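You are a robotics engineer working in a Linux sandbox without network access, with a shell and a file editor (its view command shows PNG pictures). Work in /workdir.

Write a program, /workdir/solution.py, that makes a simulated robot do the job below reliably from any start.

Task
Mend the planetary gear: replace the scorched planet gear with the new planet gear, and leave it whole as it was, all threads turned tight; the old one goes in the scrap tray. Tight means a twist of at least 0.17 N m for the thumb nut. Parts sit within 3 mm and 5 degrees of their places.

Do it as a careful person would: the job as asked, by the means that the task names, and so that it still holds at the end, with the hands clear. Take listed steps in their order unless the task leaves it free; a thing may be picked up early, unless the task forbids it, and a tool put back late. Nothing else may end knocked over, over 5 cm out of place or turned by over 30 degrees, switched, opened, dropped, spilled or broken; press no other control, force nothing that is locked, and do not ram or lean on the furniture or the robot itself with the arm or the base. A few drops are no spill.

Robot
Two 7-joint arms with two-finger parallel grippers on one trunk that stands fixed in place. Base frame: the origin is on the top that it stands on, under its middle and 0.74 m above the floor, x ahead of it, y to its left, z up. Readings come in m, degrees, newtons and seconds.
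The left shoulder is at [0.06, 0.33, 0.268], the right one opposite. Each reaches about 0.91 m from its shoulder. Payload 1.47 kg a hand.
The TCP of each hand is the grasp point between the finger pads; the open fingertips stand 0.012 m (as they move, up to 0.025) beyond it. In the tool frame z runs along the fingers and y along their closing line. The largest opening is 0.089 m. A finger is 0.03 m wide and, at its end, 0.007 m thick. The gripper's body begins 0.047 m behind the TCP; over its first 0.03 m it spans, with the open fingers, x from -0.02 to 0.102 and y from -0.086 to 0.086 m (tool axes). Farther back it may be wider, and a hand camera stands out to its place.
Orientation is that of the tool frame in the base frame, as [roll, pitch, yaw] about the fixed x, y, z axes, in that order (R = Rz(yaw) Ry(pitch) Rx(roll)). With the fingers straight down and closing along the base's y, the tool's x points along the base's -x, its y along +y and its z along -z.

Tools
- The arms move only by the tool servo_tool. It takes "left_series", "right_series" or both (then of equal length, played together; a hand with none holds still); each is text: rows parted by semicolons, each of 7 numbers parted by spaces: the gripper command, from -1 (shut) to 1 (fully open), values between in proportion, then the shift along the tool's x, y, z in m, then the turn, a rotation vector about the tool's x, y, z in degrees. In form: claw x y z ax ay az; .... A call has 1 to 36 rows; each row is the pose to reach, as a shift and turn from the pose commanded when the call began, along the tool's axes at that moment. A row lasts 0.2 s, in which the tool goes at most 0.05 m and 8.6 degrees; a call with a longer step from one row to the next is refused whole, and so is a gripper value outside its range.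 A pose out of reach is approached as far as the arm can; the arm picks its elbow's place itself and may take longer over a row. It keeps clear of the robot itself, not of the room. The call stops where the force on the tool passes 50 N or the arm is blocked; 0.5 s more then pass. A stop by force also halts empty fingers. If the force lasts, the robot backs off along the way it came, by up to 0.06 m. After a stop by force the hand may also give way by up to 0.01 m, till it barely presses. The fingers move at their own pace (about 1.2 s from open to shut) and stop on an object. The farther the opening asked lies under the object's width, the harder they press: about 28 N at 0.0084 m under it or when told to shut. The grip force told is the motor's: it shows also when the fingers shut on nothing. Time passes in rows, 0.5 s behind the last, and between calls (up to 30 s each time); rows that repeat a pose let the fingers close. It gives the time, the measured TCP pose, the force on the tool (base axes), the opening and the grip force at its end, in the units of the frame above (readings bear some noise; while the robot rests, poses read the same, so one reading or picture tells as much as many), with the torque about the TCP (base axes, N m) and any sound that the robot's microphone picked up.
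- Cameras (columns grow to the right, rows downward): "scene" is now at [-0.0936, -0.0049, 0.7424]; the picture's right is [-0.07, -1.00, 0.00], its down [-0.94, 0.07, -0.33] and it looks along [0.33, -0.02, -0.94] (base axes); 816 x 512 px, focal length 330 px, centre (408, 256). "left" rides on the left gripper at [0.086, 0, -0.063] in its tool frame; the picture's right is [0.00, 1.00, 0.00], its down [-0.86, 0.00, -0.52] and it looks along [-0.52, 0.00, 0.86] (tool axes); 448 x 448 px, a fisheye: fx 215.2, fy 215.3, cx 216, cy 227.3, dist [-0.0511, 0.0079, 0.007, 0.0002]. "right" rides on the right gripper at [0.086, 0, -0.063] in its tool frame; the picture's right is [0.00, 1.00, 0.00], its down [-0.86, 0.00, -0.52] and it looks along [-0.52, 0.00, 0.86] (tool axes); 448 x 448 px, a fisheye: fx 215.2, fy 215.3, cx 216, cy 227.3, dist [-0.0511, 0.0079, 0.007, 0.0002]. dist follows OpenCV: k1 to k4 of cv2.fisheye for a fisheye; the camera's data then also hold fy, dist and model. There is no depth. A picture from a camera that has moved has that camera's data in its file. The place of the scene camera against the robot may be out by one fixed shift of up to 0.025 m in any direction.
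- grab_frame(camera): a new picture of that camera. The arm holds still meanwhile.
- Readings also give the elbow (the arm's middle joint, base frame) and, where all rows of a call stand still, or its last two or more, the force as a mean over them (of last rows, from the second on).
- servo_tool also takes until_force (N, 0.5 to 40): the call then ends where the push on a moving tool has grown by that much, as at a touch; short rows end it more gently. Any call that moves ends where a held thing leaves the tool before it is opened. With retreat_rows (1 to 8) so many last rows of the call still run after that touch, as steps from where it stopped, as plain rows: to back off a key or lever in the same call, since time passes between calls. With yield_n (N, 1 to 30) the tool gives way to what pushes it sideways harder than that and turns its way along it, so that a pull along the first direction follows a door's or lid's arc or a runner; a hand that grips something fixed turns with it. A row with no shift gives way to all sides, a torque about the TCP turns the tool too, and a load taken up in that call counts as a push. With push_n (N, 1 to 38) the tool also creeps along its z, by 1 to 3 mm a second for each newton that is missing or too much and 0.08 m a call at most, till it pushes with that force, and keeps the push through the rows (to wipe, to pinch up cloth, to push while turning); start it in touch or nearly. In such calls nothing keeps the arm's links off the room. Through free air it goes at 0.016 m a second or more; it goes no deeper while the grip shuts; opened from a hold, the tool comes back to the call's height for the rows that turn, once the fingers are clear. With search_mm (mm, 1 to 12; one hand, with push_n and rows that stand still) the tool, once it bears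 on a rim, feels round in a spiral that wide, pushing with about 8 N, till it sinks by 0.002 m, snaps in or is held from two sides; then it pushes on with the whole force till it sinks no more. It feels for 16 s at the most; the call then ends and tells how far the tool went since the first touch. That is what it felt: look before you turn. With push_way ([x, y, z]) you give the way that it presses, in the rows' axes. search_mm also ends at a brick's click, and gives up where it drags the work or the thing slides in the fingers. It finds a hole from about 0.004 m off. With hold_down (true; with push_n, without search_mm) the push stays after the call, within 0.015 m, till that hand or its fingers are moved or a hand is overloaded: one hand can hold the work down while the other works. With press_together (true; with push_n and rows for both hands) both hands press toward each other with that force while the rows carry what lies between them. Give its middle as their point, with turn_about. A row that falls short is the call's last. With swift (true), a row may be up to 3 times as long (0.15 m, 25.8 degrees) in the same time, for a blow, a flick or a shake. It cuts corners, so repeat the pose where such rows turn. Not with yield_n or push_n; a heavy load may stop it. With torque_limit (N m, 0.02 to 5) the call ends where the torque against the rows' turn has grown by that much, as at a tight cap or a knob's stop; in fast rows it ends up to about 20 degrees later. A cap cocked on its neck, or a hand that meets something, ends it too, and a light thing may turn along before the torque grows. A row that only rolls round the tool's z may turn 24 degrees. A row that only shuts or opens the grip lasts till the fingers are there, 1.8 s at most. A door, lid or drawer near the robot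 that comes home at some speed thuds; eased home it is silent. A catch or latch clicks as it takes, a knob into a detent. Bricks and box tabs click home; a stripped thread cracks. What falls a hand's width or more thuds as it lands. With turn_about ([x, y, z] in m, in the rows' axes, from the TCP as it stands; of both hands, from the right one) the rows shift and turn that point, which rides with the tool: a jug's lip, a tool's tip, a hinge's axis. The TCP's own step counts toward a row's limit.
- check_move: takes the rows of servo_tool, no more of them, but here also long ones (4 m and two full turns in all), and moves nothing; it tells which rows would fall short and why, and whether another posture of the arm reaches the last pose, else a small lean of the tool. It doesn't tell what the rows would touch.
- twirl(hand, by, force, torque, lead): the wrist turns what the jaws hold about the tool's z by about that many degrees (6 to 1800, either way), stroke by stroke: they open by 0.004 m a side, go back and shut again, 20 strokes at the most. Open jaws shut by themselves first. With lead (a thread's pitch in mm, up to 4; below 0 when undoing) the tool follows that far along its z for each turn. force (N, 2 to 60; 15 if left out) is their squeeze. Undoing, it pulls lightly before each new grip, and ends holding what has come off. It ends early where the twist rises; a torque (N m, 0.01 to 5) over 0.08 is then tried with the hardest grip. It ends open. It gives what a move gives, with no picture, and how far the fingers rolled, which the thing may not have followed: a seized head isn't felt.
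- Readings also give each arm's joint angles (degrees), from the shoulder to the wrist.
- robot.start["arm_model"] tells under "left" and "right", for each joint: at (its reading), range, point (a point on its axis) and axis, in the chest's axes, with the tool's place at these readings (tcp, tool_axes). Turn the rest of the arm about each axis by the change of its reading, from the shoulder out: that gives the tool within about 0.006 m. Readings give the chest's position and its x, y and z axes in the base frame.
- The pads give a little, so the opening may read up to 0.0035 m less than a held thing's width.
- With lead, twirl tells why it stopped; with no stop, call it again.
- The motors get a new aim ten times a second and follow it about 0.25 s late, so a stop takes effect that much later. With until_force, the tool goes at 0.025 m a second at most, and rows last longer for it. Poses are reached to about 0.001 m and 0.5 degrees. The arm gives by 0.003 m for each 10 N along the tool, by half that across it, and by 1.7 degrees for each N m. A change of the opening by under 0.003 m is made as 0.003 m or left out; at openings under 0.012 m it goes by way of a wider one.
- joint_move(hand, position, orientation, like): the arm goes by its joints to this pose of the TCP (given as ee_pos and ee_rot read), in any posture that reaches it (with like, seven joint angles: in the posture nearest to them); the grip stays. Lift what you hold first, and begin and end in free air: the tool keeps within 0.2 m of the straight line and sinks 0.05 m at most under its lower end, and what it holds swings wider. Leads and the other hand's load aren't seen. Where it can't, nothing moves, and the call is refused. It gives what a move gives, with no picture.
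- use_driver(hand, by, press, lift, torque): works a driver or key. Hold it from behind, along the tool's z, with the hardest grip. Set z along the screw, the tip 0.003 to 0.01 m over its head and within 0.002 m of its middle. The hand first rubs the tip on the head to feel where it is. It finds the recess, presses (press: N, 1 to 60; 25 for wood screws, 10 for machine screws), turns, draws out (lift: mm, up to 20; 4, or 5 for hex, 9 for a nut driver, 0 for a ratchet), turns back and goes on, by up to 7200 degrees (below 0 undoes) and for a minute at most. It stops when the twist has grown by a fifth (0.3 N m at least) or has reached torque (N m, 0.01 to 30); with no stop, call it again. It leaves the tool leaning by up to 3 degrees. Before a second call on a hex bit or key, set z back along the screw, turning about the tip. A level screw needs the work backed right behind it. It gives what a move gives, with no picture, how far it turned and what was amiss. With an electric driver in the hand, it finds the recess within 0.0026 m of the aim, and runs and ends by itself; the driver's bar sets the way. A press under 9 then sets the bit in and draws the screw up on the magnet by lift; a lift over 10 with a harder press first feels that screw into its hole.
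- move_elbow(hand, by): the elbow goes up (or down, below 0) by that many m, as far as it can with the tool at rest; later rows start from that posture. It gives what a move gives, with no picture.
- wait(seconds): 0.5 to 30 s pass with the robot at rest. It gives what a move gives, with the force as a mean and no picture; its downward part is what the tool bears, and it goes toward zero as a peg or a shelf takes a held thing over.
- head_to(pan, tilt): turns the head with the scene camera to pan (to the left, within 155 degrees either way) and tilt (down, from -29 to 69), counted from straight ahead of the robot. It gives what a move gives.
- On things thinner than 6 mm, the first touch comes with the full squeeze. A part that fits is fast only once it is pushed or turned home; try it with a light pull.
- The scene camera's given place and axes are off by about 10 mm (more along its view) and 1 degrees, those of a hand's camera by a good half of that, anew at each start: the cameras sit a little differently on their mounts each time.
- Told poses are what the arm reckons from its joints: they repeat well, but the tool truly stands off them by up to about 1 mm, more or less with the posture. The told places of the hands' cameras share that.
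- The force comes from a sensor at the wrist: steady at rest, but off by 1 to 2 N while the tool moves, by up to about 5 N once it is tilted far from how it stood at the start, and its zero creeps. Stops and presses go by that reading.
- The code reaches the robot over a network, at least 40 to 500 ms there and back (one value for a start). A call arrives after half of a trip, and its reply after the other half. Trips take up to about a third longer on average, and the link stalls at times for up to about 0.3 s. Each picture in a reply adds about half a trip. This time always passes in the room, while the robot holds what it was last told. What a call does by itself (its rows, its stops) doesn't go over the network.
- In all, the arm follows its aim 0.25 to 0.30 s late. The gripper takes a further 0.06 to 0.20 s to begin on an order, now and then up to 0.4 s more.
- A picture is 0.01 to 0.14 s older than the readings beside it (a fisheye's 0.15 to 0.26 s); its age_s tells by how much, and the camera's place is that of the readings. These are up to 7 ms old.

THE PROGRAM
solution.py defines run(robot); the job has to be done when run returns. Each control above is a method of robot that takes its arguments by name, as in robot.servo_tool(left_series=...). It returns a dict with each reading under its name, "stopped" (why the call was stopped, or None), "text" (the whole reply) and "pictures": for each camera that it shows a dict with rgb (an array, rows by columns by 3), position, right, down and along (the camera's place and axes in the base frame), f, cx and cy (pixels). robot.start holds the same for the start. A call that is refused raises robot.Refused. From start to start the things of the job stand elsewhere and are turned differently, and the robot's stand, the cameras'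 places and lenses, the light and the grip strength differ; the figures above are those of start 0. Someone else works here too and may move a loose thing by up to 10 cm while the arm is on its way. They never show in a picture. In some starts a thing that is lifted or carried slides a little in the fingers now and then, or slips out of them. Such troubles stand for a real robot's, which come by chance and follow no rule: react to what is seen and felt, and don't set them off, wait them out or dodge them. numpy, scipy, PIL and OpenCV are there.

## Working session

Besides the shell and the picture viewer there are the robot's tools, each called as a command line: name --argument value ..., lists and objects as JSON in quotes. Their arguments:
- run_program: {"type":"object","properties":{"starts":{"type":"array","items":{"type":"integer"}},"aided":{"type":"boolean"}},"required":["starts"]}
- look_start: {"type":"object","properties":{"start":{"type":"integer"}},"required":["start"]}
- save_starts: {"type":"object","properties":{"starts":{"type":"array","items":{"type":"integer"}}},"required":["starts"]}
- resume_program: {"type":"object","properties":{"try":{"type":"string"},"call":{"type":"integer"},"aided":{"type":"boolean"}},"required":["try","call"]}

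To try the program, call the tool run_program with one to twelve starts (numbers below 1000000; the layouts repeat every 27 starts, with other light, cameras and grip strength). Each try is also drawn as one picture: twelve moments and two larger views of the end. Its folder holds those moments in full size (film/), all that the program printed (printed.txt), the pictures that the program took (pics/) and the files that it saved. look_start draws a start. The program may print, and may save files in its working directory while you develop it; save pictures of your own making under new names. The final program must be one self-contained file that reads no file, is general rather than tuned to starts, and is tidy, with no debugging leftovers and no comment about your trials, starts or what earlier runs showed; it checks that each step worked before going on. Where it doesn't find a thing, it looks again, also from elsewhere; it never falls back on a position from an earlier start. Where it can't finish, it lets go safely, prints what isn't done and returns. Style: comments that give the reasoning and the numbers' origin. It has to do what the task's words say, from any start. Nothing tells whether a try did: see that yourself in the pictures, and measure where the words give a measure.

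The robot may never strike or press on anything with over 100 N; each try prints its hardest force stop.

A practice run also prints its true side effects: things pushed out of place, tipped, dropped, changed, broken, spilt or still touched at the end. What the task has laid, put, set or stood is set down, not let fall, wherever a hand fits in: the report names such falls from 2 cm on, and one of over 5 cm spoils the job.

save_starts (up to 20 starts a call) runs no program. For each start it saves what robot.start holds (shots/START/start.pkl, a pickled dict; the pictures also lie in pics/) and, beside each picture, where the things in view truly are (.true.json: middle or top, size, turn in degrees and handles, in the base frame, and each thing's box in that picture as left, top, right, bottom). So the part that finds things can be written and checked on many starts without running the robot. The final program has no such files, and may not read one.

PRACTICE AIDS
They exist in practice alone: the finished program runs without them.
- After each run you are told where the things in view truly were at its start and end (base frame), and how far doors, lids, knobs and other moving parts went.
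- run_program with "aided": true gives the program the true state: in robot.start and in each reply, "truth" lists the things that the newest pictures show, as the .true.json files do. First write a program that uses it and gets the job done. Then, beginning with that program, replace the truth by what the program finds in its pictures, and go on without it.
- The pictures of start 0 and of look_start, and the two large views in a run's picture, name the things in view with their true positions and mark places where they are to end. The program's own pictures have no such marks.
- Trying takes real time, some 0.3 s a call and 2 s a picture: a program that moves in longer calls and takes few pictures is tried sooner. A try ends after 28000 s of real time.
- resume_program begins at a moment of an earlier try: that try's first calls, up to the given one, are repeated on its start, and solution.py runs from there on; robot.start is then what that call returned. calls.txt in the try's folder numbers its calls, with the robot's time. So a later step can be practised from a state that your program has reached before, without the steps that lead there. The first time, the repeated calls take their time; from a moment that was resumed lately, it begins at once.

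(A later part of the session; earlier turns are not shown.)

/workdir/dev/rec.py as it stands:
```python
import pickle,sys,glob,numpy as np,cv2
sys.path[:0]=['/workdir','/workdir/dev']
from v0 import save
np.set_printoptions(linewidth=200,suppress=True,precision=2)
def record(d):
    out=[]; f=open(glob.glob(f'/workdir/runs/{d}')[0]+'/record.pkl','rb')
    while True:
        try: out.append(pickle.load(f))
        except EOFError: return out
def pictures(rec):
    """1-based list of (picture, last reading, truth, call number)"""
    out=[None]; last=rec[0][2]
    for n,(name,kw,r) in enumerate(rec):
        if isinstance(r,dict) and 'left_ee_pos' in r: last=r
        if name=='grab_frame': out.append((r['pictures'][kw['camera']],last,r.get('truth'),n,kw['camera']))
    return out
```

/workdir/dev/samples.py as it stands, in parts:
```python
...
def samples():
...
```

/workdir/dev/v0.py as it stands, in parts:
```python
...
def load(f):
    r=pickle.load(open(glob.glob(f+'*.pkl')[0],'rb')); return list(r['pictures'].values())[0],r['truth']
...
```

```bash
cd /workdir && sed -n 1,340p src/d_job.py
```

```text
# ---------------------------------------------------------------------------------- the job

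@dataclass
class Part:
    kind: Kind
    stud: float = None        # azimuth of its stud; None for the parts on the sun's shaft
    place: np.ndarray = None  # where it was last known to be loose; None while it is in the gear
    turn: float = 0.0         # azimuth of a tooth or arm; for the wheel, its turn since it came off
    astray: bool = False      # it went missing at `place`, and has not been found since


@dataclass
class Hold:
    """How a part sits in the fingers."""
    part: Part
    hang: float          # its foot below the TCP
    offset: np.ndarray   # its middle from the TCP, in the axes of a tool at yaw 0
    turn: float          # its turn against the tool's yaw
    pitch: float = 0.0   # of the tool, when the part is upright

    def tool_pose(self, xy, foot, yaw):
        return pose(xy - turned(self.offset, yaw), foot + self.hang, yaw, self.pitch)

    def points(self):
        """Points all over the part's top and underside, in the tool's frame."""
        kind = self.part.kind
        disc = [self.offset + radius * unit(angle) for radius in np.linspace(0, kind.radius, 5)
                for angle in range(0, 360, 15)]
        points = [(*xy, z - self.hang) for xy in disc for z in (0, kind.height)]
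        return np.array(points) @ tool_axes(pose((0, 0), 0, 0, self.pitch))


# Where to try next when a part bears on a rim: rings of 0.7 and 1.4 mm round the aim.
PROBES = [np.zeros(2)] * 2 + [0.0007 * ring * unit(60 * k / ring) for ring in (1, 2) for k in range(6 * ring)]
# Degrees of one stroke on a nut: six rows of pure roll.
STROKE = 143
ATTEMPTS = 8


class Job:
    def __init__(self, robot):
        self.robot = robot
        self.arms = [Arm(robot, 'left'), Arm(robot, 'right')]
        self.arm = self.bench = self.hold = self.tray = None
        self.wheel, self.carrier, self.old, self.new = Part(WHEEL), Part(CARRIER), Part(OLD), Part(NEW)
        self.nuts = [Part(NUT) for _ in range(3)]
        self.parts = [self.wheel, *self.nuts, self.carrier, self.old, self.new]

    # ------------------------------------------------------------ getting to know the bench

    def survey(self):
        for arm in self.arms:
            arm.stand_by()
        for pan, tilt in ((0, 69), (0, 50), (40, 60), (-40, 60)):
            self.robot.head_to(pan=pan, tilt=tilt)
            self.robot.wait(seconds=0.5)
            scene = View(self.robot.grab_frame(camera='scene')['pictures']['scene'])
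            if ring := find_ring(scene, np.array([0.25, 0]), 0.4):
                break
        else:
            raise Trouble('the planetary gear is not to be seen')
        centre = ring[0]
        scene.learn_mat(centre)
        spares, tray = find_shapes(scene, NEW, centre, 0.45), find_tray(scene, centre, 0.45)
        # An arm can't work close to its own base, so the one across from the spare gear begins.
        far_side = spares[0] if spares else tray[0] if tray else centre
        self.bring_in(self.arms[int(far_side[1] > centre[1])], centre)
        views = self.calibrate(centre)

        # The scene camera is out by up to 0.035 m; the ring shows by how much.
        shift = centre - self.arm.centre
        self.bench = Bench(self.arm.centre)
        self.bench.add(scene, shift)
        for view in views:
            self.bench.add(view)
        for nut, stud in zip(self.nuts, find_studs(views, self.arm.centre)):
            nut.stud = stud
        self.old.stud = self.new.stud = self.carrier.turn = self.nuts[0].stud
        # What the scene camera has missed is searched for later, beginning over the gear.
        self.tray = tray[0] - shift if tray else self.arm.centre
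        self.new.place = spares[0] - shift if spares else self.arm.centre

    def bring_in(self, arm, centre):
        """Put an arm to work over the gear."""
        if self.arm not in (None, arm):
            self.arm.stand_by()
        self.arm = arm
        arm.lift_clear()
        arm.swing(pose(centre + [0.05, 0], 0.36, 0))
        arm.go(pose(centre, 0.22, 0), opening=WIDE)

    def calibrate(self, centre):
        """Calibrate the hand camera on the ring gear; returns the views taken."""
        arm = self.arm
        views = [arm.look()]
        ring = find_ring(views[0], centre, 0.09)
        if ring is None:
            raise Trouble('the hand camera does not see the ring gear')
        # Rolls show where the tool's axis lies, shifts give the scale and the camera's own roll.
        for shift, z, yaw in (((0, 0), 0.135, 0), ((0, -0.04), 0.135, -65), ((0.04, 0), 0.135, -65),
                              ((0, 0.04), 0.135, -65), ((0, 0.04), 0.135, 0), ((0, 0.04), 0.135, 65),
                              ((0.04, 0), 0.135, 65), ((0, -0.04), 0.135, 65), ((0, -0.04), 0.135, 0),
                              ((0, 0), 0.112, 0)):
            path = line(arm.aim, pose(ring[0] + shift, z, yaw))
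            if arm.can(path):
                arm.follow(path)
                views.append(arm.look())
        arm.rise(TRAVEL)
        arm.mount, arm.centre = fit_mount([view.picture for view in views], ring[0])
        for view in views:
            view.place, view.axes = view.mounted(arm.mount)
        views[0].learn_mat(arm.centre)
        arm.mat = views[0].mat
        for view in views:
            view.mat = arm.mat
        return views

    def seat(self, part):
        return self.arm.centre + (0 if part.stud is None else STUD_RADIUS * unit(part.stud))

    def heights(self):
        """The bench's heights, with what stands on the shaft and the studs at present."""
        centre = self.arm.centre
        posts = [(centre, 0.008, SHAFT_TOP)] + [(self.seat(nut), 0.012, STUD_TOP) for nut in self.nuts]
        for part in self.parts:
            kind = part.kind
            if part.place is None and kind in (WHEEL, NUT, CARRIER):
                posts.append((self.seat(part), max(kind.width / 2, 0.012), kind.seat + kind.height))
        return self.bench.heights(posts)

    # ------------------------------------------------------------ getting about

    def floor(self, poses):
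        """The TCP's least heights on its way. A load goes as low as it safely can, 6 mm over the
        ring and all that is higher, so that it has not far to fall if it slips."""
        if self.hold is None:
            return np.full(len(poses), TRAVEL)
        points = np.r_[hand_points(self.hold.part.kind.width), self.hold.points()]
        heights = ndimage.maximum_filter(self.heights().clip(RING_TOP), 5)
        return np.minimum(poses[:, 2] + self.bench.clashes(poses, points, heights).max(1) + 0.006, TRAVEL)

    def approach(self, poses, opening=None):
        """Go over the first of these poses that is in reach, and return that pose."""
        for at in poses:
            path = self.arm.route(at, self.floor, 0.04 if self.hold is None else 0.015)
            if path is not None:
                self.arm.follow(path, opening)
                return at
        raise OutOfReach('the arm does not get there')

    def crowding(self, poses, kind):
        """For each pose, how far the open hand may reach into things round the part, with 0.01 m to spare."""
        points = hand_points(kind.opening)
        points = points[length(points[:, :2]) > kind.radius + 0.012]
        return (self.bench.clashes(poses, points, self.heights()).max(1) + 0.01).clip(0)

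    def ranked(self, poses, kind):
        """The roomiest poses first, and among equals those with the least yaw."""
        cost = self.crowding(poses, kind) + [abs(at[3]) * 2e-5 for at in poses]
        return [poses[k] for k in np.argsort(cost, kind='stable')]

    @staticmethod
    def like_yaws(turn, period):
        """The yaws within 120 degrees that differ from turn by whole periods, the least first."""
        return sorted((yaw for yaw in wrap(turn + np.arange(0, 360, period)) if abs(yaw) < 121), key=abs)

    # ------------------------------------------------------------ finding and taking

    def sight(self, view, part, within):
        """The part's middle and turn in this view; nuts known to be others are passed over."""
        others = [p.place for p in self.parts if p is not part and p.kind is part.kind and p.place is not None]
        found = [(centre, turn) for centre, turn in find_loose(view, part.kind, part.place, within)
                 if all(length(centre - other) > 0.01 for other in others)]
        return found[0] if found else None

    def search(self, find):
        """Look all round from above until find(view) gives something."""
        for z, shift in ((0.2, 0.05), (0.16, 0.11), (0.3, 0.05)):
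            for yaw in (0, 45, 85, -45, -85):
                try:
                    self.approach([pose(self.arm.centre + shift * unit(yaw), z, yaw)], WIDE)
                except OutOfReach:
                    continue
                if found := find(self.arm.look()):
                    return found
        return None

    def stand_over(self, part):
        """Bring the open hand 0.04 m over a loose part and measure it there; returns the grip pose."""
        arm, kind, over = self.arm, part.kind, None
        for _ in range(8):
            if over is None:
                poses = [pose(part.place, kind.hang, yaw) for yaw in arm.yaws(part.place)]
                over = self.approach(self.ranked(poses, kind), WIDE)
            view = arm.look()
            self.bench.renew(view, arm.aim[:2])
            found = self.sight(view, part, 0.13)
            if found is None:
                found, over = self.search(lambda view: self.sight(view, part, 0.35)), None
                if found is None:
                    raise Astray(f'the {kind.name} is not to be seen')
            if length(found[0] - part.place) > 0.012:
                note('moved', kind.name, part.place, found[0])
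                self.bench.mark(part.place, kind.radius, True)
                over = None
            part.place, part.astray = found[0], False
            if kind is not WHEEL:
                part.turn = found[1]
            if over is not None:
                over = pose(part.place, kind.hang, over[3])
                if arm.aim[2] < over[2] + 0.045:
                    return over
                arm.go(pose(over, arm.aim[2], over[3]), opening=kind.opening + 0.02)
                arm.lower(over[2] + 0.04)
        raise Trouble(f'the {kind.name} does not stay in its place')

    def close_on(self, kind):
        """Shut the fingers; returns the tool's pose."""
        at = self.arm.pose()
        if abs(self.arm.fingers(SHUT) - kind.width) > 0.003:
            raise Trouble(f'the fingers did not close on the {kind.name}')
        return at

    def inspect(self, part, hang):
        """A view, and in it the middle of the part in the hand, from the TCP; None if its top is elsewhere."""
        view, at = self.arm.look(), self.arm.pose()
        top = find_top(view, part.kind, at[:2], at[2] - hang)
        return view, None if top is None else turned(top - at[:2], -at[3])

    def pick_up(self, part):
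        """Take a part that stands on the mat."""
        arm, kind = self.arm, part.kind
        over = self.stand_over(part)
        arm.go(pose(over, arm.aim[2], over[3]), opening=kind.opening)
        arm.lower(over[2])
        at = self.close_on(kind)
        # The fingers centre the part along their closing line.
        expected = turned(part.place - at[:2], -at[3]) * [1, 0]
        seen = self.inspect(part, at[2])[1]
        note('picked', kind.name, 'expected', expected, 'seen', seen)
        self.hold = Hold(part, at[2], expected if seen is None else seen, part.turn - at[3])
        self.bench.mark(part.place, kind.radius + 0.006, True)
        arm.rise(at[2] + 0.01, 0.005)

    def take_off(self, part):
        """Lift a part off its stud or shaft; after a slip it may be perched higher than its seat."""
        arm, kind, seat = self.arm, part.kind, self.seat(part)
        z = kind.seat + kind.hang
        if kind is NUT:
            yaws = [-STROKE / 2]
        elif kind in (OLD, NEW):
            # The fingers close along the ring, where there is room for them.
            yaws = self.like_yaws(part.stud, 180)
        else:
            yaws = self.like_yaws(part.turn, 120) if kind is CARRIER else [0]
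        at = self.approach([pose(seat, z, yaw) for yaw in yaws], kind.opening)
        if kind is NUT and not arm.can([at, *roll(at, STROKE)]):
            raise OutOfReach('the wrist has no room to turn the nut')
        arm.settle(at + UP * 0.04 if part.astray else at + UP * 0.02)
        if (landed := arm.touch(z, 4, 0.005)) > z + 0.002:
            arm.rise(landed + 0.003)
        at = self.close_on(kind)
        hang = min(at[2] - kind.seat, kind.hang + 0.001)
        seen = self.inspect(part, hang)[1]
        note('gripped', kind.name, 'expected', turned(seat - at[:2], -at[3]), 'seen', seen, 'above', at[2] - z)
        if kind is NUT:
            self.unscrew()
        part.place, part.astray = seat, False
        self.hold = Hold(part, hang, np.zeros(2) if seen is None else seen, part.turn - at[3])
        arm.rise(hang + 0.006 + (SHAFT_TOP if part.stud is None else STUD_TOP), 0.004)

    def unscrew(self):
        """Turn the nut off stroke by stroke. After each, a pull of 3 mm (9 N) tells if it is free."""
        arm = self.arm
        start, rows = arm.aim.copy(), []
        for stroke in range(24):
            begin = start + UP * LEAD * stroke * STROKE / 360
            end = begin + TURN * STROKE
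            rows += [(SHUT, at) for at in [begin, *roll(begin, STROKE), end + UP * 0.003, end + UP * 0.003]]
            if stopped := arm.play(rows):
                raise Trouble(stopped)
            if arm.read('ft_force')[2] > -2.5:
                note('unscrewed', stroke)
                return
            end = end + UP * LEAD * STROKE / 360
            rows = [(SHUT, end)] + [(NUT.opening, at) for at in [end, *roll(end, -STROKE)]]
        raise Trouble('a thumb nut does not come off')

    def retrieve(self, part):
        """Get hold of a part that went astray, or find that it stands on the mat."""
        if length(part.place - self.seat(part)) < 0.02:
            try:
                return self.take_off(part)
            except Trouble as trouble:
                if self.hold is not None or isinstance(trouble, OutOfReach):
                    raise
                self.draw_back(part)
        self.stand_over(part)

    def stand_on_mat(self, part):
        """See that a part stands upright on the mat, wherever it is now."""
        if part.astray:
            self.retrieve(part)
        elif part.place is None:
            self.take_off(part)
        if self.hold is not None:
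            self.park()

    # ------------------------------------------------------------ putting down

    def free_spots(self, part):
        """Spots on the mat with room for the part and the fingers, the handiest first."""
        bench, xy, kind = self.bench, self.bench.xy, part.kind
        spare = bench.room() - max(kind.radius, kind.opening / 2 + 0.014)
        # An upright hand needs 0.2 m from the arms' bases and 0.12 m from the mast;
        # with 0.09 m more, the part is still in reach after someone has moved it.
        leeway = np.min([length(xy) - 0.12] + [length(xy - arm.base) - 0.2 for arm in self.arms], 0)
        cost = length(xy - self.seat(part)) - 3 * np.minimum(spare, 0.022) - np.minimum(leeway, 0.09)
        cost[(spare < 0.006) | (leeway < 0) | (xy[..., 0] < 0.05)] = np.inf
        while np.isfinite(cost.min()):
            spot = xy.reshape(-1, 2)[cost.argmin()]
            cost[length(xy - spot) < 0.025] = np.inf
            yield spot

    def set_down(self, at):
        """Lower the part until it is borne, let go and draw back; returns the pose at which it was let go."""
        arm, kind = self.arm, self.hold.part.kind
        # A part may have slid by 4 mm in the fingers, and a perched one sits up to 6 mm high in them.
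        arm.lower(at[2] + 0.008)
        arm.touch(at[2] - 0.012, 2, 0.002)
        end = arm.pose()
        note('set down', kind.name, end[2] - at[2], bool(arm.reply['stopped']))
        arm.fingers(kind.opening + 0.006)
        self.hold = None
        arm.rise(end[2] + 0.04, 0.02)
        return end

    def park(self):
        """Stand the part in the hand on a free spot of the mat."""
        hold, arm = self.hold, self.arm
```

```bash
cd /workdir && sed -n 340,660p src/d_job.py; cat src/z_dev.py
```

```text
        hold, arm = self.hold, self.arm
        part, kind = hold.part, hold.part.kind
        for spot, _ in zip(self.free_spots(part), range(25)):
            poses = self.ranked([hold.tool_pose(spot, 0, yaw) for yaw in arm.yaws(spot)], kind)[:6]
            try:
                at = self.approach([at for at, depth in zip(poses, self.crowding(poses, kind)) if depth < 0.008])
            except OutOfReach:
                continue
            view, now = arm.look(), arm.pose()
            view.hide(now[:3] + hold.points() * [1.3, 1.3, 1] @ tool_axes(now).T)
            self.bench.renew(view, spot)
            if self.bench.lookup(self.bench.room(), spot) > kind.radius + 0.004:
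                break
        else:
            raise Trouble(f'there is no room to put the {kind.name} down')
        note('over spot', kind.name, spot, at[3], now[2] - at[2])
        end = self.set_down(at)
        part.place, part.turn = end[:2] + turned(hold.offset, end[3]), end[3] + hold.turn
        self.bench.mark(part.place, kind.radius, False)
        found = self.sight(arm.look(), part, 0.03)
        note('parked', found, part.place, part.turn)
        if found is None:
            raise Astray(f'the {kind.name} does not stand where it was put')
        part.place = found[0]

    def tray_poses(self, centre, turn):
        """Ways to hold the old planet on the tray's floor, upright if that can be reached.

        Close to an arm's base the hand must lean away from it; the planet then stands on its rim.
        """
        hold, poses, costs = self.hold, [], []
        base = min((arm.base for arm in self.arms), key=lambda base: length(centre - base))
        play = TRAY_HALF - 0.003 - 0.025 - 0.008  # less the wall, the planet and a margin
        away = turned(centre - base, -turn)
        for share in (0, 1):
            spot = centre + turned(share * play * np.clip(2 * away / length(away), -1, 1), turn)
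            for tilt in (0, 12, 24, 34):
                for yaw in np.arange(-88, 89, 22):
                    at = pose(spot, 0, yaw, *(tilt * unit(azimuth(base - centre) - yaw)))
                    at[:3] -= tool_axes(at) @ [hold.offset[0], -hold.offset[1], hold.hang]
                    at[2] += TRAY_FLOOR + 0.025 * math.sin(math.radians(tilt))
                    poses.append(at)
                    costs.append(tilt * 3e-4 + share * 2e-3 + abs(yaw) * 2e-5)
        costs = costs + np.maximum(self.crowding(poses, OLD) - 0.012, 0)
        return [poses[k] for k in np.argsort(costs)]

    def in_tray(self):
        """Whether the old planet lies in the tray, seen from where the hand is."""
        view = self.arm.look()
        tray = find_tray(view, self.tray, 0.13)
        if tray is None:
            return False
        inside = grid((0, 0), TRAY_HALF[0], 0.002)
        brown = view.masks(tray[0] + turned(inside, tray[1]), TRAY_FLOOR + OLD.waist)['brown']
        area = (brown & (abs(inside) < TRAY_HALF - 0.003).all(-1)).sum() * 0.002 ** 2
        note('in tray', area / (math.pi * OLD.radius ** 2))
        return area > 0.7 * math.pi * OLD.radius ** 2

    def scrap(self, part):
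        """Lay the old planet in the tray."""
        arm = self.arm
        if part.astray and self.in_tray():
            return
        if part.place is None:
            self.take_off(part)
        else:
            self.stand_on_mat(part)
            self.pick_up(part)
        tray, at = (self.tray, 0), None
        for _ in range(6):
            if at is None:
                at = self.approach(self.tray_poses(*tray))
            view, now = arm.look(), arm.pose()
            view.hide(now[:3] + self.hold.points() * [1.3, 1.3, 1] @ tool_axes(now).T)
            found = find_tray(view, self.tray, 0.13)
            note('tray', tray, found, at, now[2] - at[2])
            if found is None:
                # The search goes high, so the planet waits on the mat meanwhile.
                self.park()
                found = self.search(lambda view: find_tray(view, self.tray, 0.4))
                if found is None:
                    raise Trouble('the scrap tray is not to be seen')
                self.pick_up(part)
            elif length(found[0] - tray[0]) < 0.005 and abs(wrap(found[1] - tray[1], 180)) < 9:
                break
            tray, self.tray, at = found, found[0], None
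        else:
            raise Trouble('the scrap tray does not stay in its place')
        part.place = self.set_down(at)[:2]
        arm.rise(TRAVEL)
        if not self.in_tray():
            raise Astray('the scorched planet is not in the tray')

    # ------------------------------------------------------------ putting together

    def hover(self, yaws):
        """Hold the part over its seat and see that it has not slid; returns the yaw and the view."""
        hold, kind = self.hold, self.hold.part.kind
        at = self.approach([hold.tool_pose(self.seat(hold.part), kind.seat, yaw) for yaw in yaws])
        view, seen = self.inspect(hold.part, hold.hang)
        note('hover', kind.name, hold.offset, seen, self.arm.pose()[2] - hold.hang)
        # From one camera a slide along the fingers looks like one across them, so the grip is made anew.
        if seen is None or length(seen - hold.offset) > 0.0009:
            raise Trouble(f'the {kind.name} has slid in the fingers')
        hold.offset = seen
        return at[3], view

    def probe(self, yaw, rim, inside, force):
        """Find the hole: set the part down, a little aside each time, until its foot passes below
        `inside`. It is lifted off the rim between tries, as dragging would tilt it in the fingers."""
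        arm, hold = self.arm, self.hold
        for aside in PROBES:
            arm.settle(hold.tool_pose(self.seat(hold.part) + aside, rim + 0.003, yaw))
            foot = arm.touch(hold.hang + inside - 0.004, force, 0.002) - hold.hang
            note('probe', hold.part.kind.name, aside, 'foot', foot, 'F', arm.read('ft_force'))
            if foot < inside:
                return
            arm.rise(hold.hang + rim + 0.004, 0.01)
        raise Trouble(f'the {hold.part.kind.name} does not find its place')

    def wiggle_home(self, swings):
        """Lower the part on its pin. Where teeth or studs bear it, rock it until it drops in."""
        arm, hold = self.arm, self.hold
        seat = hold.part.kind.seat
        for swing in (0, *swings):
            if swing:
                turns = swing * np.array([1, 2, 3, 2, 1, 0, -1, -2, -3, -2, -1, 0]) / 3
                arm.play([(SHUT, arm.aim + TURN * by) for by in turns], push_n=3)
            foot = arm.touch(hold.hang + seat - 0.003, 4) - hold.hang
            note('home', hold.part.kind.name, swing, foot - seat, 'F', arm.read('ft_force'))
            if foot < seat + 0.0015:
                return
        raise Trouble(f'the {hold.part.kind.name} does not go home')

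    def hand_over(self):
        """From here on the gear holds the part: after a mishap it must be taken off like any other."""
        self.hold.part.place, self.hold = None, None

    def let_go(self, kind):
        self.arm.fingers(kind.opening)
        self.arm.rise(TRAVEL, 0.02)

    def check_top(self, part, within):
        """Seen aslant, a part that sits too high seems shifted by over half as much."""
        top = find_top(self.arm.look(), part.kind, self.seat(part), part.kind.seat)
        note('fitted', part.kind.name, None if top is None else top - self.seat(part))
        if top is None or length(top - self.seat(part)) > within:
            raise Trouble(f'the {part.kind.name} does not sit in its place')

    def fit_planet(self, part):
        yaw, view = self.hover(self.like_yaws(part.stud, 180))
        yaw += wrap(meshing_turn(view, self.arm.centre, part.stud) - self.hold.turn - yaw, 360 / TEETH)
        # The bronze bush, 0.038 high, is the tight place; the other gears' teeth come 8 mm lower.
        self.probe(yaw, 0.038, 0.033, 3)
        self.wiggle_home((5, 10, 10))
        self.hand_over()
        self.let_go(NEW)

    def fit_carrier(self, part):
        arm, hold, stud = self.arm, self.hold, self.nuts[0].stud
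        yaw, view = self.hover(self.like_yaws(stud - hold.turn, 120))
        turn = find_turn(view, CARRIER, arm.pose()[:2] + turned(hold.offset, yaw), arm.pose()[2] - hold.hang)
        note('carrier turn', None if turn is None else wrap(stud - turn, 120))
        if turn is not None:
            yaw += wrap(stud - turn, 120)
        self.probe(yaw, SHAFT_TOP, SHAFT_TOP - 0.006, 3)
        arm.lower(hold.hang + STUD_TOP + 0.003)
        self.wiggle_home((2, 4, 7))
        self.hand_over()
        self.let_go(CARRIER)
        # Turned far enough, it would have come down just as deep beside the studs.
        turn = find_turn(arm.look(), CARRIER, arm.centre, CARRIER.seat)
        note('fitted carrier', None if turn is None else wrap(stud - turn, 120))
        part.turn = stud if turn is None else turn
        if abs(wrap(part.turn - stud, 120)) > 4:
            raise Trouble('the carrier has missed the studs')

    def fit_wheel(self, part):
        """The wheel snaps onto the shaft at about 18 N."""
        arm, hang = self.arm, self.hold.hang
        yaw = self.hover([float(np.clip(wrap(-self.hold.turn), -limit, limit)) for limit in (120, 86, 0)])[0]
        self.probe(yaw, SHAFT_TOP, SHAFT_TOP - 0.003, 4)
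        arm.touch(hang + WHEEL.seat - 0.003, 4)
        self.hand_over()
        part.turn = 0
        for force in (25, 34):
            arm.play([(SHUT, arm.aim)] * 12, push_n=force)
            note('wheel', 'snap' in arm.reply['text'], arm.pose()[2] - hang - WHEEL.seat, arm.read('ft_force'))
            arm.play([(SHUT, arm.aim + UP * GIVE * arm.read('ft_force')[2])] * 2)
            if arm.holds_fast():
                break
        else:
            raise Trouble('the hand wheel does not snap on')
        self.let_go(WHEEL)
        self.check_top(part, 0.003)

    def fit_nut(self, part):
        arm, lowest = self.arm, NUT.seat + self.hold.hang
        self.hover([STROKE / 2])
        self.probe(STROKE / 2, STUD_TOP, STUD_TOP - 0.0017, 3)
        if not arm.can(roll(arm.aim, -STROKE)):
            raise OutOfReach('the wrist has no room to turn the nut')
        self.hand_over()
        # 1 mm too deep is a push of 3 N, which makes the thread catch.
        begin = arm.aim - UP * 0.001
        # The 5.7 mm of thread take 15 strokes; the last ones go slowly, to stop soon at the seat.
        for stroke in range(24):
            path = line(begin, begin - TURN * STROKE, turn=23.9 if stroke < 11 else 10)
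            stopped = arm.play([(SHUT, at) for at in [begin, *path]], **({} if stroke < 11 else {'torque_limit': 0.16}))
            if stopped:
                note('screw', stroke, 'T', float(arm.read('torque')[2]), arm.aim[3])
            if stroke == 3 and not arm.holds_fast():
                raise Trouble('the thread of a thumb nut does not catch')
            begin = pose(self.seat(part), max(begin[2] - LEAD * STROKE / 360, lowest), STROKE / 2)
            back = [arm.aim, *roll(arm.aim, begin[3] - arm.aim[3]), begin]
            arm.play([(NUT.opening, at) for at in back] + [(SHUT, begin)])
            if stopped and self.tighten():
                break
        else:
            raise Trouble('a thumb nut does not come tight')
        self.let_go(NUT)
        self.check_top(part, 0.0015)

    def tighten(self):
        """Turn on in steps of 4 degrees (0.04 N m each) until the twist is safely over 0.17 N m.

        One reading scatters by 0.04 N m. Under a weak grip the pads slip early, and many readings are needed.
        """
        arm, twists = self.arm, []
        for _ in range(30):
            arm.play([(SHUT, arm.aim - TURN * 4)])
            twists.append(float(arm.read('torque')[2]))
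            if len(twists) >= 3 and np.mean(twists[-3:]) > 0.27:
                note('tighten', ' '.join('%.2f' % t for t in twists))
                return True
        note('tighten', ' '.join('%.2f' % t for t in twists))
        return np.mean(twists[-15:]) > 0.19

    def fit(self, part):
        """Put a part into the gear. It is always taken from the mat, where the grip can be measured."""
        self.stand_on_mat(part)
        self.pick_up(part)
        {NEW: self.fit_planet, CARRIER: self.fit_carrier, NUT: self.fit_nut, WHEEL: self.fit_wheel}[part.kind](part)

    # ------------------------------------------------------------ the whole

    def draw_back(self, part):
        """Open the fingers just enough to be free of the part, and go straight up."""
        arm = self.arm
        arm.fingers(min(max(part.kind.opening, arm.read('finger_gap') + 0.008), WIDE))
        arm.rise(max(arm.aim[2], TRAVEL), 0.02)

    def persist(self, step, part):
        """Do a step. After a mishap get clear, and go at it again from wherever the part is by then."""
        mishap, change_arms = None, False
        for _ in range(ATTEMPTS):
            try:
                if mishap and self.hold is None:
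                    self.draw_back(part)
                elif mishap:
                    self.park()
                if change_arms:
                    self.bring_in(self.arms[self.arm is self.arms[0]], self.bench.centre)
                    change_arms = False
                if self.arm.centre is None:
                    self.calibrate(self.bench.centre)
                return step(part)
            except (Trouble, self.robot.Refused) as trouble:
                note('MISHAP', part.kind.name, repr(trouble))
                mishap, change_arms = trouble, change_arms or isinstance(trouble, OutOfReach)
                if isinstance(trouble, Astray):
                    if self.hold is not None or part.place is None:
                        part.place = self.arm.pose()[:2]
                    self.hold, part.astray = None, True
        raise mishap

    def work(self):
        """Returns what is left undone."""
        steps = [(f'take off the {part.kind.name}', self.stand_on_mat, part)
                 for part in (self.wheel, *self.nuts, self.carrier)]
        steps += [('scrap the scorched planet', self.scrap, self.old)]
        steps += [(f'fit the {part.kind.name}', self.fit, part)
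                  for part in (self.new, self.carrier, *self.nuts, self.wheel)]
        try:
            self.survey()
            while steps:
                self.persist(*steps[0][1:])
                steps.pop(0)
        except (Trouble, self.robot.Refused) as trouble:
            print('Giving up:', trouble)
        return [text for text, _, _ in steps]

    def leave(self):
        """Put down what may still be in the hand, and take the arm away."""
        arm = self.arm
        with contextlib.suppress(Trouble, self.robot.Refused):
            if self.hold is not None:
                for _ in range(4):
                    arm.touch(arm.aim[2] - 0.04, 3)
                    if arm.reply['stopped']:
                        break
        with contextlib.suppress(Trouble, self.robot.Refused):
            arm.fingers(min(arm.read('finger_gap') + 0.012, WIDE))
            arm.rise(max(arm.aim[2], TRAVEL), 0.02)
            arm.stand_by()


def run(robot):
    job = Job(robot)
    undone = job.work()
    if job.arm is not None:
        job.leave()
    print('Not done: ' + ', '.join(undone) if undone else 'The planetary gear is mended.')


# ======== development recorder (not part of the final program)
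import pickle, traceback
_LOG = open('log.txt', 'w', buffering=1)
_STATE = {'t': 0, 'n': 0, 'pic': 0}


def _fmt(v):
    if isinstance(v, np.ndarray):
        return '[' + ' '.join('%.4f' % x if abs(x) < 0.5 else '%.1f' % x for x in v.ravel()) + ']'
    if isinstance(v, (np.floating, float)):
        return '%.4f' % v
    if isinstance(v, (tuple, list)):
        return '(' + ', '.join(_fmt(x) for x in v) + ')'
    return str(v)[:160]


def note(*a):
    print('%4.0fs c%d p%d' % (_STATE['t'], _STATE['n'], _STATE['pic']), *map(_fmt, a), file=_LOG)


class _Recorder:
    def __init__(self, robot):
        self._robot, self.start, self.Refused = robot, robot.start, robot.Refused
        self._file = open('record.pkl', 'wb')
        pickle.dump(('start', {}, dict(robot.start)), self._file)

    def __getattr__(self, name):
        def call(**kw):
            _STATE['n'] += 1
            try:
                r = getattr(self._robot, name)(**kw)
            except self._robot.Refused as e:
                note('REFUSED', name, str(e))
                pickle.dump((name, kw, str(e)), self._file)
                raise
            _STATE['t'] = r.get('t', _STATE['t'])
            _STATE['pic'] += name == 'grab_frame'
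            pickle.dump((name, kw, dict(r)), self._file)
            self._file.flush()
            st = r.get('stopped')
            if st and 'until_force' not in kw:
                note('STOPPED', name, st)
            sound = [l for l in r['text'].split('\n') if 'sound' in l.lower() or 'hear' in l.lower()]
            if sound:
                note('SOUND', sound)
            return r
        return call


_run = run


def run(robot):
    try:
        _run(_Recorder(robot))
        note('END')
    except Exception as e:
        note('CRASH', repr(e))
        traceback.print_exc(file=_LOG)
        print('CRASH', repr(e)[:200])
```

```bash
cd /workdir && cat dev/ed.py dev/views.py dev/sum.sh dev/calls.py dev/fallen.py; cat /tmp/t2.py; ls runs | tail -30
```

```text
def sub(path,old,new,count=1):
    s=open(path).read(); assert s.count(old)>=1,(path,old[:60]); assert count!=1 or s.count(old)==1,('many',old[:60]); open(path,'w').write(s.replace(old,new))
def between(path,a,b,new):
    s=open(path).read(); i=s.index(a); j=s.index(b,i+1); open(path,'w').write(s[:i]+new+s[j:])
A,B,C,D='src/a_head.py','src/b_vision.py','src/c_arm.py','src/d_job.py'
"""Calibrated views of a recorded run."""
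import sys; sys.path.insert(0,'/workdir/dev')
from rec import *
import os,re
import main as M
from main import *
class Run:
    def __init__(s,d):
        s.d=d; s.rec=record(d); s.P=pictures(s.rec); s.start=s.rec[0][2]
        s.log=open(glob.glob(f'/workdir/runs/{d}')[0]+'/log.txt').read().split('\n')
        first=[i for i in range(1,len(s.P)) if s.P[i][4]!='scene'][0]; s.hand=s.P[first][4]
        s.mount,s.mat=np.zeros(6),None
        cache=f'/tmp/cal_{d}.pkl'
        if not os.path.exists(cache):
            vs=[s.view(i) for i in range(first,first+11) if s.P[i][1][s.hand+'_finger_gap']>0.08]
            ring=find_ring(vs[0],np.array(s.P[first][1][s.hand+'_ee_pos'][:2]),0.09)
            s.mount,s.centre=fit_mount([v.picture for v in vs],ring[0])
            v=s.view(first); v.learn_mat(s.centre)
            pickle.dump((s.mount,s.centre,v.mat),open(cache,'wb'))
        s.mount,s.centre,s.mat=pickle.load(open(cache,'rb'))
    def view(s,i):
        pic,last,_,_,h=s.P[i]
        place=np.array(last[h+'_ee_pos']); axes=Rotation.from_euler('xyz',last[h+'_ee_rot'],degrees=True).as_matrix()
        st=s.start; a0=Rotation.from_euler('xyz',st[h+'_ee_rot'],degrees=True).as_matrix()
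        lens=(st['pictures'][h]['position']-np.array(st[h+'_ee_pos']))@a0
        view=View(dict(pic,position=place+axes@lens),s.mount,s.mat); half=last[h+'_finger_gap']/2
        for side in (-1,1):
            finger=[(x,side*y,z) for x in(-.02,.02) for z,sp in((.027,.012),(-.04,.05)) for y in(half-.002,half+sp)]
            view.hide(place+np.array(finger)@axes.T)
        view.clear[310:]=False
        return view
    def at(s,pattern):
        return [int(l.split()[2][1:]) for l in s.log if re.search(pattern,l) and re.match(r' *\d+s c\d+ p\d+',l)]
    def truth(s,i,name):
        n=s.P[i][3]
        for m in range(n,min(n+2,len(s.rec))):
            r=s.rec[m][2]
            if isinstance(r,dict) and r.get('truth'):
                t=[t for t in r['truth'] if t['name']==name]
                if t: return t
        return []
    def tcp(s,i): return np.array(s.P[i][1][s.P[i][4]+'_ee_pos'])
RUNS=lambda p:[d.split('/')[-1] for d in sorted(glob.glob('/workdir/runs/'+p))]
#!/bin/sh
# summary of the logs of a run number
for d in runs/$1_*; do echo "== $d: $(tail -1 $d/log.txt | cut -c1-100) | $(grep -E 'mended|Not done|Giving' $d/printed.txt | cut -c1-150| tr '\n' ' ')"; grep -E "MISHAP|CRASH|REFUSED|STOPPED|moved|FALLEN|thud" $d/log.txt | grep -v "torque against" | cut -c1-170 | head -${2:-6}; done
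import sys; sys.path.insert(0,'/workdir/dev')
from rec import *
rec=record(sys.argv[1]); h=None
for n in range(int(sys.argv[2]),min(int(sys.argv[3])+1,len(rec))):
    name,kw,r=rec[n]
    h='left' if 'left_series' in kw else 'right' if 'right_series' in kw else kw.get('hand',kw.get('camera',h))
    o={k:v for k,v in kw.items() if 'series' not in k and k not in('hand','camera','seconds','like','orientation')}
    if not isinstance(r,dict): print(n,name,o,r); continue
    if name=='check_move': print(n,'check',h,len(kw[h+'_series'].split(';')),r['text'][r['text'].find('('):][:130] if '(' in r['text'] else 'ok'); continue
    if name in('grab_frame',) or h not in('left','right'): continue
    print(n,name[:5],h[0],' '.join('%.4f'%v for v in r[h+'_ee_pos']),'rot %.0f %.0f %.0f'%tuple(r[h+'_ee_rot']),'F %.1f %.1f %.1f'%tuple(r[h+'_ft_force']),'gap',r[h+'_finger_gap'],r[h+'_finger_force'],o or '',str(r['stopped'] or '')[8:70])
import sys,time; sys.path.insert(0,'/workdir/dev')
from rec import *
from main import *
from scipy.optimize import differential_evolution
STACK={WHEEL:((0.010,0,0.015),(0.0195,0.015,0.027)),NUT:((0.0063,0,0.010),(0.0114,0.010,0.022)),
       NEW:((0.0228,0,0.012),(0.012,0.012,0.024)),OLD:((0.0228,0,0.012),(0.012,0.012,0.024)),CARRIER:((0.015,0,0.020),)}
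KINDS={k.name:k for k in STACK}
def mkview(s,pic,last):
    h=s['hand']; place=np.array(last[h+'_ee_pos']); axes=Rotation.from_euler('xyz',last[h+'_ee_rot'],degrees=True).as_matrix()
    st=s['start']; a0=Rotation.from_euler('xyz',st[h+'_ee_rot'],degrees=True).as_matrix()
    lens=(st['pictures'][h]['position']-np.array(st[h+'_ee_pos']))@a0
    view=View(dict(pic,position=place+axes@lens),s['mount'],s['mat']); half=last[h+'_finger_gap']/2
    for side in (-1,1):
        finger=[(x,side*y,z) for x in(-.02,.02) for z,sp in((.027,.012),(-.04,.05)) for y in(half-.002,half+sp)]
        view.hide(place+np.array(finger)@axes.T)
    view.clear[310:]=False
    return view
def classify(view,rgb,seen):
    tint = hue(rgb) - view.mat
    red, blue = tint[..., 0], tint[..., 1]
    mat = seen & (length(tint) < 0.12)
    light = rgb[..., 1] / (np.median(rgb[..., 1][mat]) if mat.any() else view.rgb.mean())
    grey = ~mat & (length(tint - [0.24, 0.15]) < 0.22)
    return {'seen': seen, 'mat': mat, 'grey': grey,'dark': grey & (light < 1.05), 'light': grey & (light > 1.05),
            'red': (red > 0.55) & (blue > 0),'brown': (red > 0.45) & (red < 1.1) & (blue < 0) & (blue > -0.7)}
def evidence(view,kind):
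    rgb=cv2.GaussianBlur(view.rgb,(0,0),1)
    m=classify(view,rgb,view.clear)
    e=m[kind.colour].astype(np.float32)
    if kind.colour in('light','grey'): e=m['light']*0.6+m['grey']*0.4
    return ((e-0.5)*view.clear).astype(np.float32)
def rim(r,z,at=(0,0)): return np.c_[at+r*unit(np.arange(0,360,20)),np.full(18,z)]
def solid(kind):
    pieces=[np.r_[rim(r,a),rim(r,b)] for r,a,b in STACK[kind]]
    if kind is CARRIER:
        pieces+=[np.r_[tuple(rim(0.01,z,at)[::2] for z in(0,0.005) for at in((0,0),STUD_RADIUS*unit(120*k)))] for k in range(3)]
    return np.array(pieces)-[0,0,kind.height/2]
def orient(p): return Rotation.from_rotvec([-p[4],p[3],0],degrees=True)*Rotation.from_euler('z',p[5] if len(p)>5 else 0,degrees=True)
def fit_solid(views,kind,near,reach,grounded=False):
    pieces=solid(kind); crops=[]; N=48
    shifts=np.stack(np.meshgrid(*[np.linspace(-reach,reach,15)]*3),-1).reshape(-1,15,3)
    for v in views:
        u=v.pixels(near[:2],near[2]); zoom=N/(215*(kind.radius+0.008+1.5*reach)/length(near-v.place))
        if not v.sees(near[None,None,:2],near[2]).all(): continue
        at=lambda p,v=v,u=u,zoom=zoom:((v.pixels(p[...,:2],p[...,2])-u)*zoom+N).astype(np.float32)
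        e=cv2.warpAffine(evidence(v,kind),np.array([[zoom,0,N-zoom*u[0]],[0,zoom,N-zoom*u[1]]]),(2*N+1,)*2)
        crops.append((at,e,at(near+shifts)))
    B=int(BAND*N/(kind.radius+0.008+1.5*reach))
    K=cv2.getStructuringElement(cv2.MORPH_ELLIPSE,(2*B+1,)*2)
    def rate(R):
        pts=pieces@R.as_matrix().T+near; total=0
        for at,e,moved in crops:
            sil=np.zeros(e.shape,np.uint8)
            for piece in at(pts): cv2.fillConvexPoly(sil,cv2.convexHull((piece*8).astype(np.int32)),1,shift=3)
            total=total+cv2.remap(correlate(e,sil.astype(np.float32)),moved,None,cv2.INTER_LINEAR)*2/(math.pi*(kind.radius*N/(kind.radius+0.008+1.5*reach))**2)
        low=pts[...,2].min()+shifts[...,2]
        total=total/len(crops)-20*(abs(low) if grounded else np.maximum(-low,0))
        k=total.argmax(); return total.flat[k],near+shifts.reshape(-1,3)[k],R
    return rate
BAND=0.003
def search(views,kind,near,grounded):
    T=180 if kind in(NUT,WHEEL) else 60
    Rs=[Rotation.from_euler('ZYZ',[az,t,turn-az],degrees=True) for t in range(0,T+1,20) for az in np.linspace(0,360,1+int(18*math.sin(math.radians(t))),endpoint=False) for turn in (range(0,120,15) if kind is CARRIER else [0])]
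    score,c,R=max(map(fit_solid(views,kind,near,0.025 if kind is CARRIER else 0.01,grounded),Rs),key=lambda r:r[0])
    for step in (10,5,3):
        Rs=[Rotation.from_rotvec(np.array([a,b,z])*step,degrees=True)*R for a in(-1,0,1) for b in(-1,0,1) for z in (-1,0,1)]
        score,c,R=max(map(fit_solid(views,kind,c,0.005,grounded),Rs),key=lambda r:r[0])
    return c,R,score
def draw(views,kind,c,R):
    out=[]
    for v in views:
        u=v.pixels(c[:2],c[2]); half=int(215*(kind.radius+0.016)/length(c-v.place)); k=150/(2*half+1)
        im=cv2.resize(cv2.getRectSubPix(v.picture['rgb'],(2*half+1,)*2,tuple(map(float,u))),(150,150),interpolation=cv2.INTER_CUBIC)
        im=(255*(im/255.)**0.7).astype(np.uint8)
        pts=solid(kind)@R.as_matrix().T+c
        for piece in (v.pixels(pts[...,:2],pts[...,2])-u+half+0.5)*k-0.5: cv2.polylines(im,[cv2.convexHull(piece.round().astype(np.int32))],True,(255,255,0),1)
        out.append(im)
    return out
if __name__=='__main__':
    S=pickle.load(open('/tmp/samples.pkl','rb')); name=sys.argv[1]; ims=[]
    rng=np.random.default_rng(0)
    for s in [s for s in S if s['name']==name and len(s['pics'])>3][int(sys.argv[2]):int(sys.argv[3])]:
        kind=KINDS[name]; views=[mkview(s,*p) for p in s['pics'][1:]]; t0=time.time()
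        c,R,score=search(views,kind,s['t'][:3]+rng.uniform(-.004,.004,3),abs(s['t'][:2]-s['centre']).max()>0.1)
        tilt=np.degrees(np.arccos(np.clip(R.as_matrix()[2,2],-1,1)))
        print('r%3d z%2d tilt%3d | err'%(length(s['t'][:2]-s['centre'])*1e3,s['t'][2]*1e3,s['t'][3]),np.round((c-s['t'][:3])*1e3,1),'tilt %3d score %.2f %.1fs'%(tilt,score,time.time()-t0))
        ims+=draw(views[:3],kind,c,R)
    save(ims,9)
import sys; sys.path.insert(0,'/workdir/dev')
from views import *
REG=float(sys.argv[1]); BAND=(float(sys.argv[2]),float(sys.argv[3]))
def find_tray2(view, near, within):
    step = 0.003
    xy = grid(near, within + 0.1, step)
    a,b=view.masks(xy, TRAY_RIM),view.masks(xy, 0.002); masks={k:a[k]&b[k] for k in a}
    patch, best = grid((0, 0), 0.095, step), (0.0, None)
    for turn in range(0, 180, 4):
        kernel = stencil((abs(turned(patch, -turn)) - TRAY_HALF).max(-1), BAND)
        inside, round_it = (correlate(masks['red'] & masks['seen'], part) / (correlate(masks['seen'], part) + REG)
                            for part in (kernel.clip(0), -kernel.clip(max=0)))
        score = (inside - round_it) * (correlate(masks["seen"], kernel.clip(0)) > 0.3)
        score[length(xy - near) > within] = 0
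        if score.max() > best[0]:
            best = score.max(), (xy.reshape(-1, 2)[score.argmax()], turn)
    return best
for d in RUNS('021_*'):
    R=Run(d); t=[t for r in R.rec if isinstance(r[2],dict) for t in r[2].get('truth',[]) if t['name']=='scrap']
    t=t[-1]; c=np.array(t.get('top',t.get('centre'))[:2]); out=[]
    I=R.at(r'p\d+ tray')
    for i in I[:2]+([I[1]-2] if len(I)>4 else []):
        v=R.view(i); tcp=R.tcp(i)
        if R.P[i][1][R.P[i][4]+'_finger_gap']<0.03:
            A=Rotation.from_euler('xyz',R.P[i][1][R.P[i][4]+'_ee_rot'],degrees=True).as_matrix()
            v.hide(tcp+np.array([(*(0.03*unit(a)),z) for a in range(0,360,20) for z in(0.042,0.018)])@A.T)
        s,b=find_tray2(v,c+0.01,0.13); out.append('%.2f %s %d'%(s,np.round((b[0]-c)*1e3),wrap(b[1]-t['yaw'],180)))
    print(d[4:],' | '.join(out))
019_start0
019_start18
019_start25
019_start26
019_start3
019_start5
019_start6
019_start7
020_start0
020_start11
020_start13
020_start15
020_start20
020_start24
020_start4
020_start5
020_start7
020_start8
021_start1
021_start10
021_start13
021_start14
021_start15
021_start16
021_start18
021_start2
021_start20
021_start21
021_start22
021_start3
```

```bash
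cd /workdir && cp -r src old/src_v2 && grep -h -E "wheel (True|False)|pull" runs/021_start{1,2,3,14}/log.txt | cut -c1-120 | head -40; grep -h tighten runs/021_*/log.txt | cut -c1-200 | head -14; python - <<'E'
import sys; sys.path.insert(0,'dev')
from rec import *
import collections
r=record('021_start1')
for t in r[0][2]['truth']: print({k:v for k,v in t.items() if k not in('box',)})
S=pickle.load(open('/tmp/samples.pkl','rb'))
for n in ('thumb nut','hand wheel','new planet','scorched planet','carrier'):
    print(n,[(int(s['t'][3]),int(s['t'][2]*1e3)) for s in S if s['name']==n])
E
```

```text
 752s c541 p71 pull 6.8000
 899s c616 p76 pull 6.8000
1035s c680 p81 pull 8.3000
1155s c738 p86 wheel True -0.0004 [-3.4 7.5 25.1]
1158s c741 p86 pull 2.0000
1161s c742 p86 wheel False -0.0077 [-1.7 9.9 31.0]
1164s c745 p86 pull -0.0000
1221s c790 p93 wheel True 0.0000 [-3.9 7.8 25.6]
1224s c793 p93 pull 1.8000
1227s c794 p93 wheel False -0.0075 [-1.8 12.0 30.5]
1230s c797 p93 pull 1.7000
1288s c842 p100 wheel True 0.0001 [-2.9 7.2 24.7]
1291s c845 p100 pull 2.9000
 568s c353 p44 pull 5.0000
 744s c449 p49 pull 12.0000
 876s c514 p54 pull 6.6000
1024s c597 p59 wheel True -0.0009 [-2.9 -11.3 27.3]
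1027s c600 p59 pull 2.2000
1030s c601 p59 wheel False -0.0105 [-5.5 -9.5 30.3]
1033s c604 p59 pull 1.7000
1095s c650 p66 wheel True -0.0002 [-0.8 -10.7 27.1]
1098s c653 p66 pull 4.5000
 635s c310 p44 pull 8.1000
 782s c376 p49 pull 7.4000
 938s c447 p54 pull 7.1000
1084s c516 p61 wheel True -0.0006 [-3.9 -8.9 24.8]
1088s c519 p61 pull 0.5000
1091s c520 p61 wheel False -0.0153 [-1.5 -8.5 28.2]
1095s c523 p61 pull -2.0000
1163s c569 p68 wheel True -0.0005 [-3.4 -8.8 25.6]
1167s c572 p68 pull 0.4000
1170s c573 p68 wheel False -0.0148 [-0.3000 -7.9 27.3]
1174s c576 p68 pull -2.0000
1243s c623 p75 wheel True -0.0004 [-2.4 -7.5 24.4]
1247s c626 p75 pull -2.2000
1250s c627 p75 wheel False -0.0168 [-0.6 -9.1 27.0]
1254s c630 p75 pull 0.9000
1315s c672 p82 wheel True -0.0006 [-3.4 -8.4 25.3]
1318s c675 p82 pull 0.3000
1322s c676 p82 wheel False -0.0154 [-0.8 -7.5 28.2]
 843s c579 p71 tighten 0.15 0.17 0.26 0.24 0.18 0.25 0.13 0.16 0.14 0.11 0.30 0.35 0.35
 982s c646 p76 tighten 0.15 0.20 0.28 0.27 0.28
1117s c709 p81 tighten 0.16 0.26 0.28 0.28
 838s c409 p49 tighten 0.19 0.16 0.22 0.18 0.18 0.14 0.09 0.10 0.10 0.08 0.28 0.39 0.30
 992s c473 p54 tighten 0.18 0.19 0.28 0.24 0.31
1222s c590 p65 tighten 0.17 0.23 0.16 0.14 0.07 0.07 0.15 0.21 0.27 0.30 0.23 0.22 0.11 0.12 0.00 0.15 0.17 0.36 0.17 0.24 0.17 0.15 0.14 0.10 0.16 0.13 0.32 0.21 0.21 0.16
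1495s c693 p72 tighten 0.19 0.22 0.27 0.27 0.27 0.30
 674s c340 p44 tighten 0.22 0.18 0.28 0.34 0.35
 820s c413 p49 tighten 0.23 0.18 0.21 0.26 0.26 0.20 0.17 0.20 0.23 0.26 0.33
 961s c481 p54 tighten 0.23 0.14 0.16 0.26 0.28 0.28
 666s c343 p44 tighten 0.21 0.19 0.27 0.23 0.34
 801s c407 p49 tighten 0.21 0.17 0.24 0.29 0.29
 940s c473 p54 tighten 0.17 0.21 0.29 0.26 0.34
 807s c356 p46 tighten 0.14 0.15 0.24 0.19 0.13 0.33 0.41
{'name': 'ring gear', 'centre': [0.145, 0.065, 0.022], 'size': [0.157, 0.158, 0.016], 'yaw': -180.0, 'tilt': 0, 'foot_top_z': [0.014, 0.03]}
{'name': 'planet gear', 'centre': [0.1, 0.065, 0.026], 'size': [0.05, 0.049, 0.024], 'yaw': -170.0, 'tilt': 0, 'foot_top_z': [0.014, 0.038]}
{'name': 'planet gear', 'centre': [0.168, 0.026, 0.026], 'size': [0.05, 0.049, 0.024], 'yaw': -50.0, 'tilt': 0, 'foot_top_z': [0.014, 0.038]}
{'name': 'planet gear', 'centre': [0.2, 0.224, 0.012], 'size': [0.05, 0.049, 0.024], 'yaw': -124.0, 'tilt': 0, 'foot_top_z': [0.0, 0.024]}
{'name': 'sun gear', 'centre': [0.145, 0.065, 0.045], 'size': [0.05, 0.049, 0.062], 'yaw': -180.0, 'tilt': 0, 'foot_top_z': [0.014, 0.076]}
{'name': 'planet carrier', 'centre': [0.134, 0.065, 0.049], 'size': [0.1, 0.09, 0.02], 'yaw': 90.0, 'tilt': 0, 'foot_top_z': [0.039, 0.059]}
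{'name': 'thumb nut', 'centre': [0.1, 0.065, 0.056], 'size': [0.023, 0.023, 0.022], 'yaw': 90.0, 'tilt': 0, 'foot_top_z': [0.045, 0.067]}
{'name': 'thumb nut', 'centre': [0.167, 0.026, 0.056], 'size': [0.023, 0.023, 0.022], 'yaw': 90.0, 'tilt': 0, 'foot_top_z': [0.045, 0.067]}
{'name': 'thumb nut', 'centre': [0.168, 0.104, 0.056], 'size': [0.023, 0.023, 0.022], 'yaw': 90.0, 'tilt': 0, 'foot_top_z': [0.045, 0.067]}
{'name': 'hand wheel', 'centre': [0.145, 0.065, 0.078], 'size': [0.039, 0.039, 0.027], 'yaw': -180.0, 'tilt': 0, 'foot_top_z': [0.064, 0.091]}
{'name': 'scorched planet gear', 'centre': [0.167, 0.104, 0.026], 'size': [0.05, 0.049, 0.024], 'yaw': 70.0, 'tilt': 0, 'foot_top_z': [0.014, 0.038]}
{'name': 'scrap', 'top': [0.22, 0.34, 0.004], 'size': [0.114, 0.089], 'yaw': 90.0}
{'name': 'scrap tray', 'centre': [0.22, 0.34, 0.012], 'size': [0.12, 0.095, 0.024], 'yaw': 90.0, 'tilt': 0, 'foot_top_z': [0.0, 0.024]}
thumb nut [(0, 62), (90, 23), (0, 62), (180, 11), (90, 11), (90, 11), (64, 10), (90, 23), (180, 23), (0, 62), (64, 10), (90, 23), (90, 11), (90, 23), (90, 11), (90, 11), (180, 11), (137, 45), (90, 23), (180, 11), (169, 41), (180, 11), (90, 11), (180, 23), (180, 41), (90, 23), (0, 62), (180, 11), (39, 25), (64, 55), (90, 23), (0, 62), (180, 11), (180, 41), (90, 11), (90, 23), (90, 23), (90, 11), (90, 23), (90, 23), (64, 10), (117, 28), (180, 11), (90, 23), (180, 11), (180, 11)]
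hand wheel [(0, 79), (180, 14), (107, 34), (90, 20), (65, 30), (24, 85), (77, 31), (16, 85), (58, 17), (141, 34), (110, 34), (0, 79), (0, 44), (58, 17), (145, 33), (98, 49)]
new planet [(132, 42), (92, 54), (0, 26), (0, 12), (36, 55), (11, 44), (6, 44), (5, 61), (104, 45), (4, 51), (31, 35), (5, 36), (0, 42), (33, 55)]
scorched planet [(0, 26), (0, 42), (0, 26), (0, 42), (0, 26), (41, 25), (6, 37), (0, 26), (27, 34)]
carrier [(116, 39), (51, 53), (50, 59), (48, 63), (0, 64), (6, 54), (0, 48), (38, 86), (51, 64)]
```

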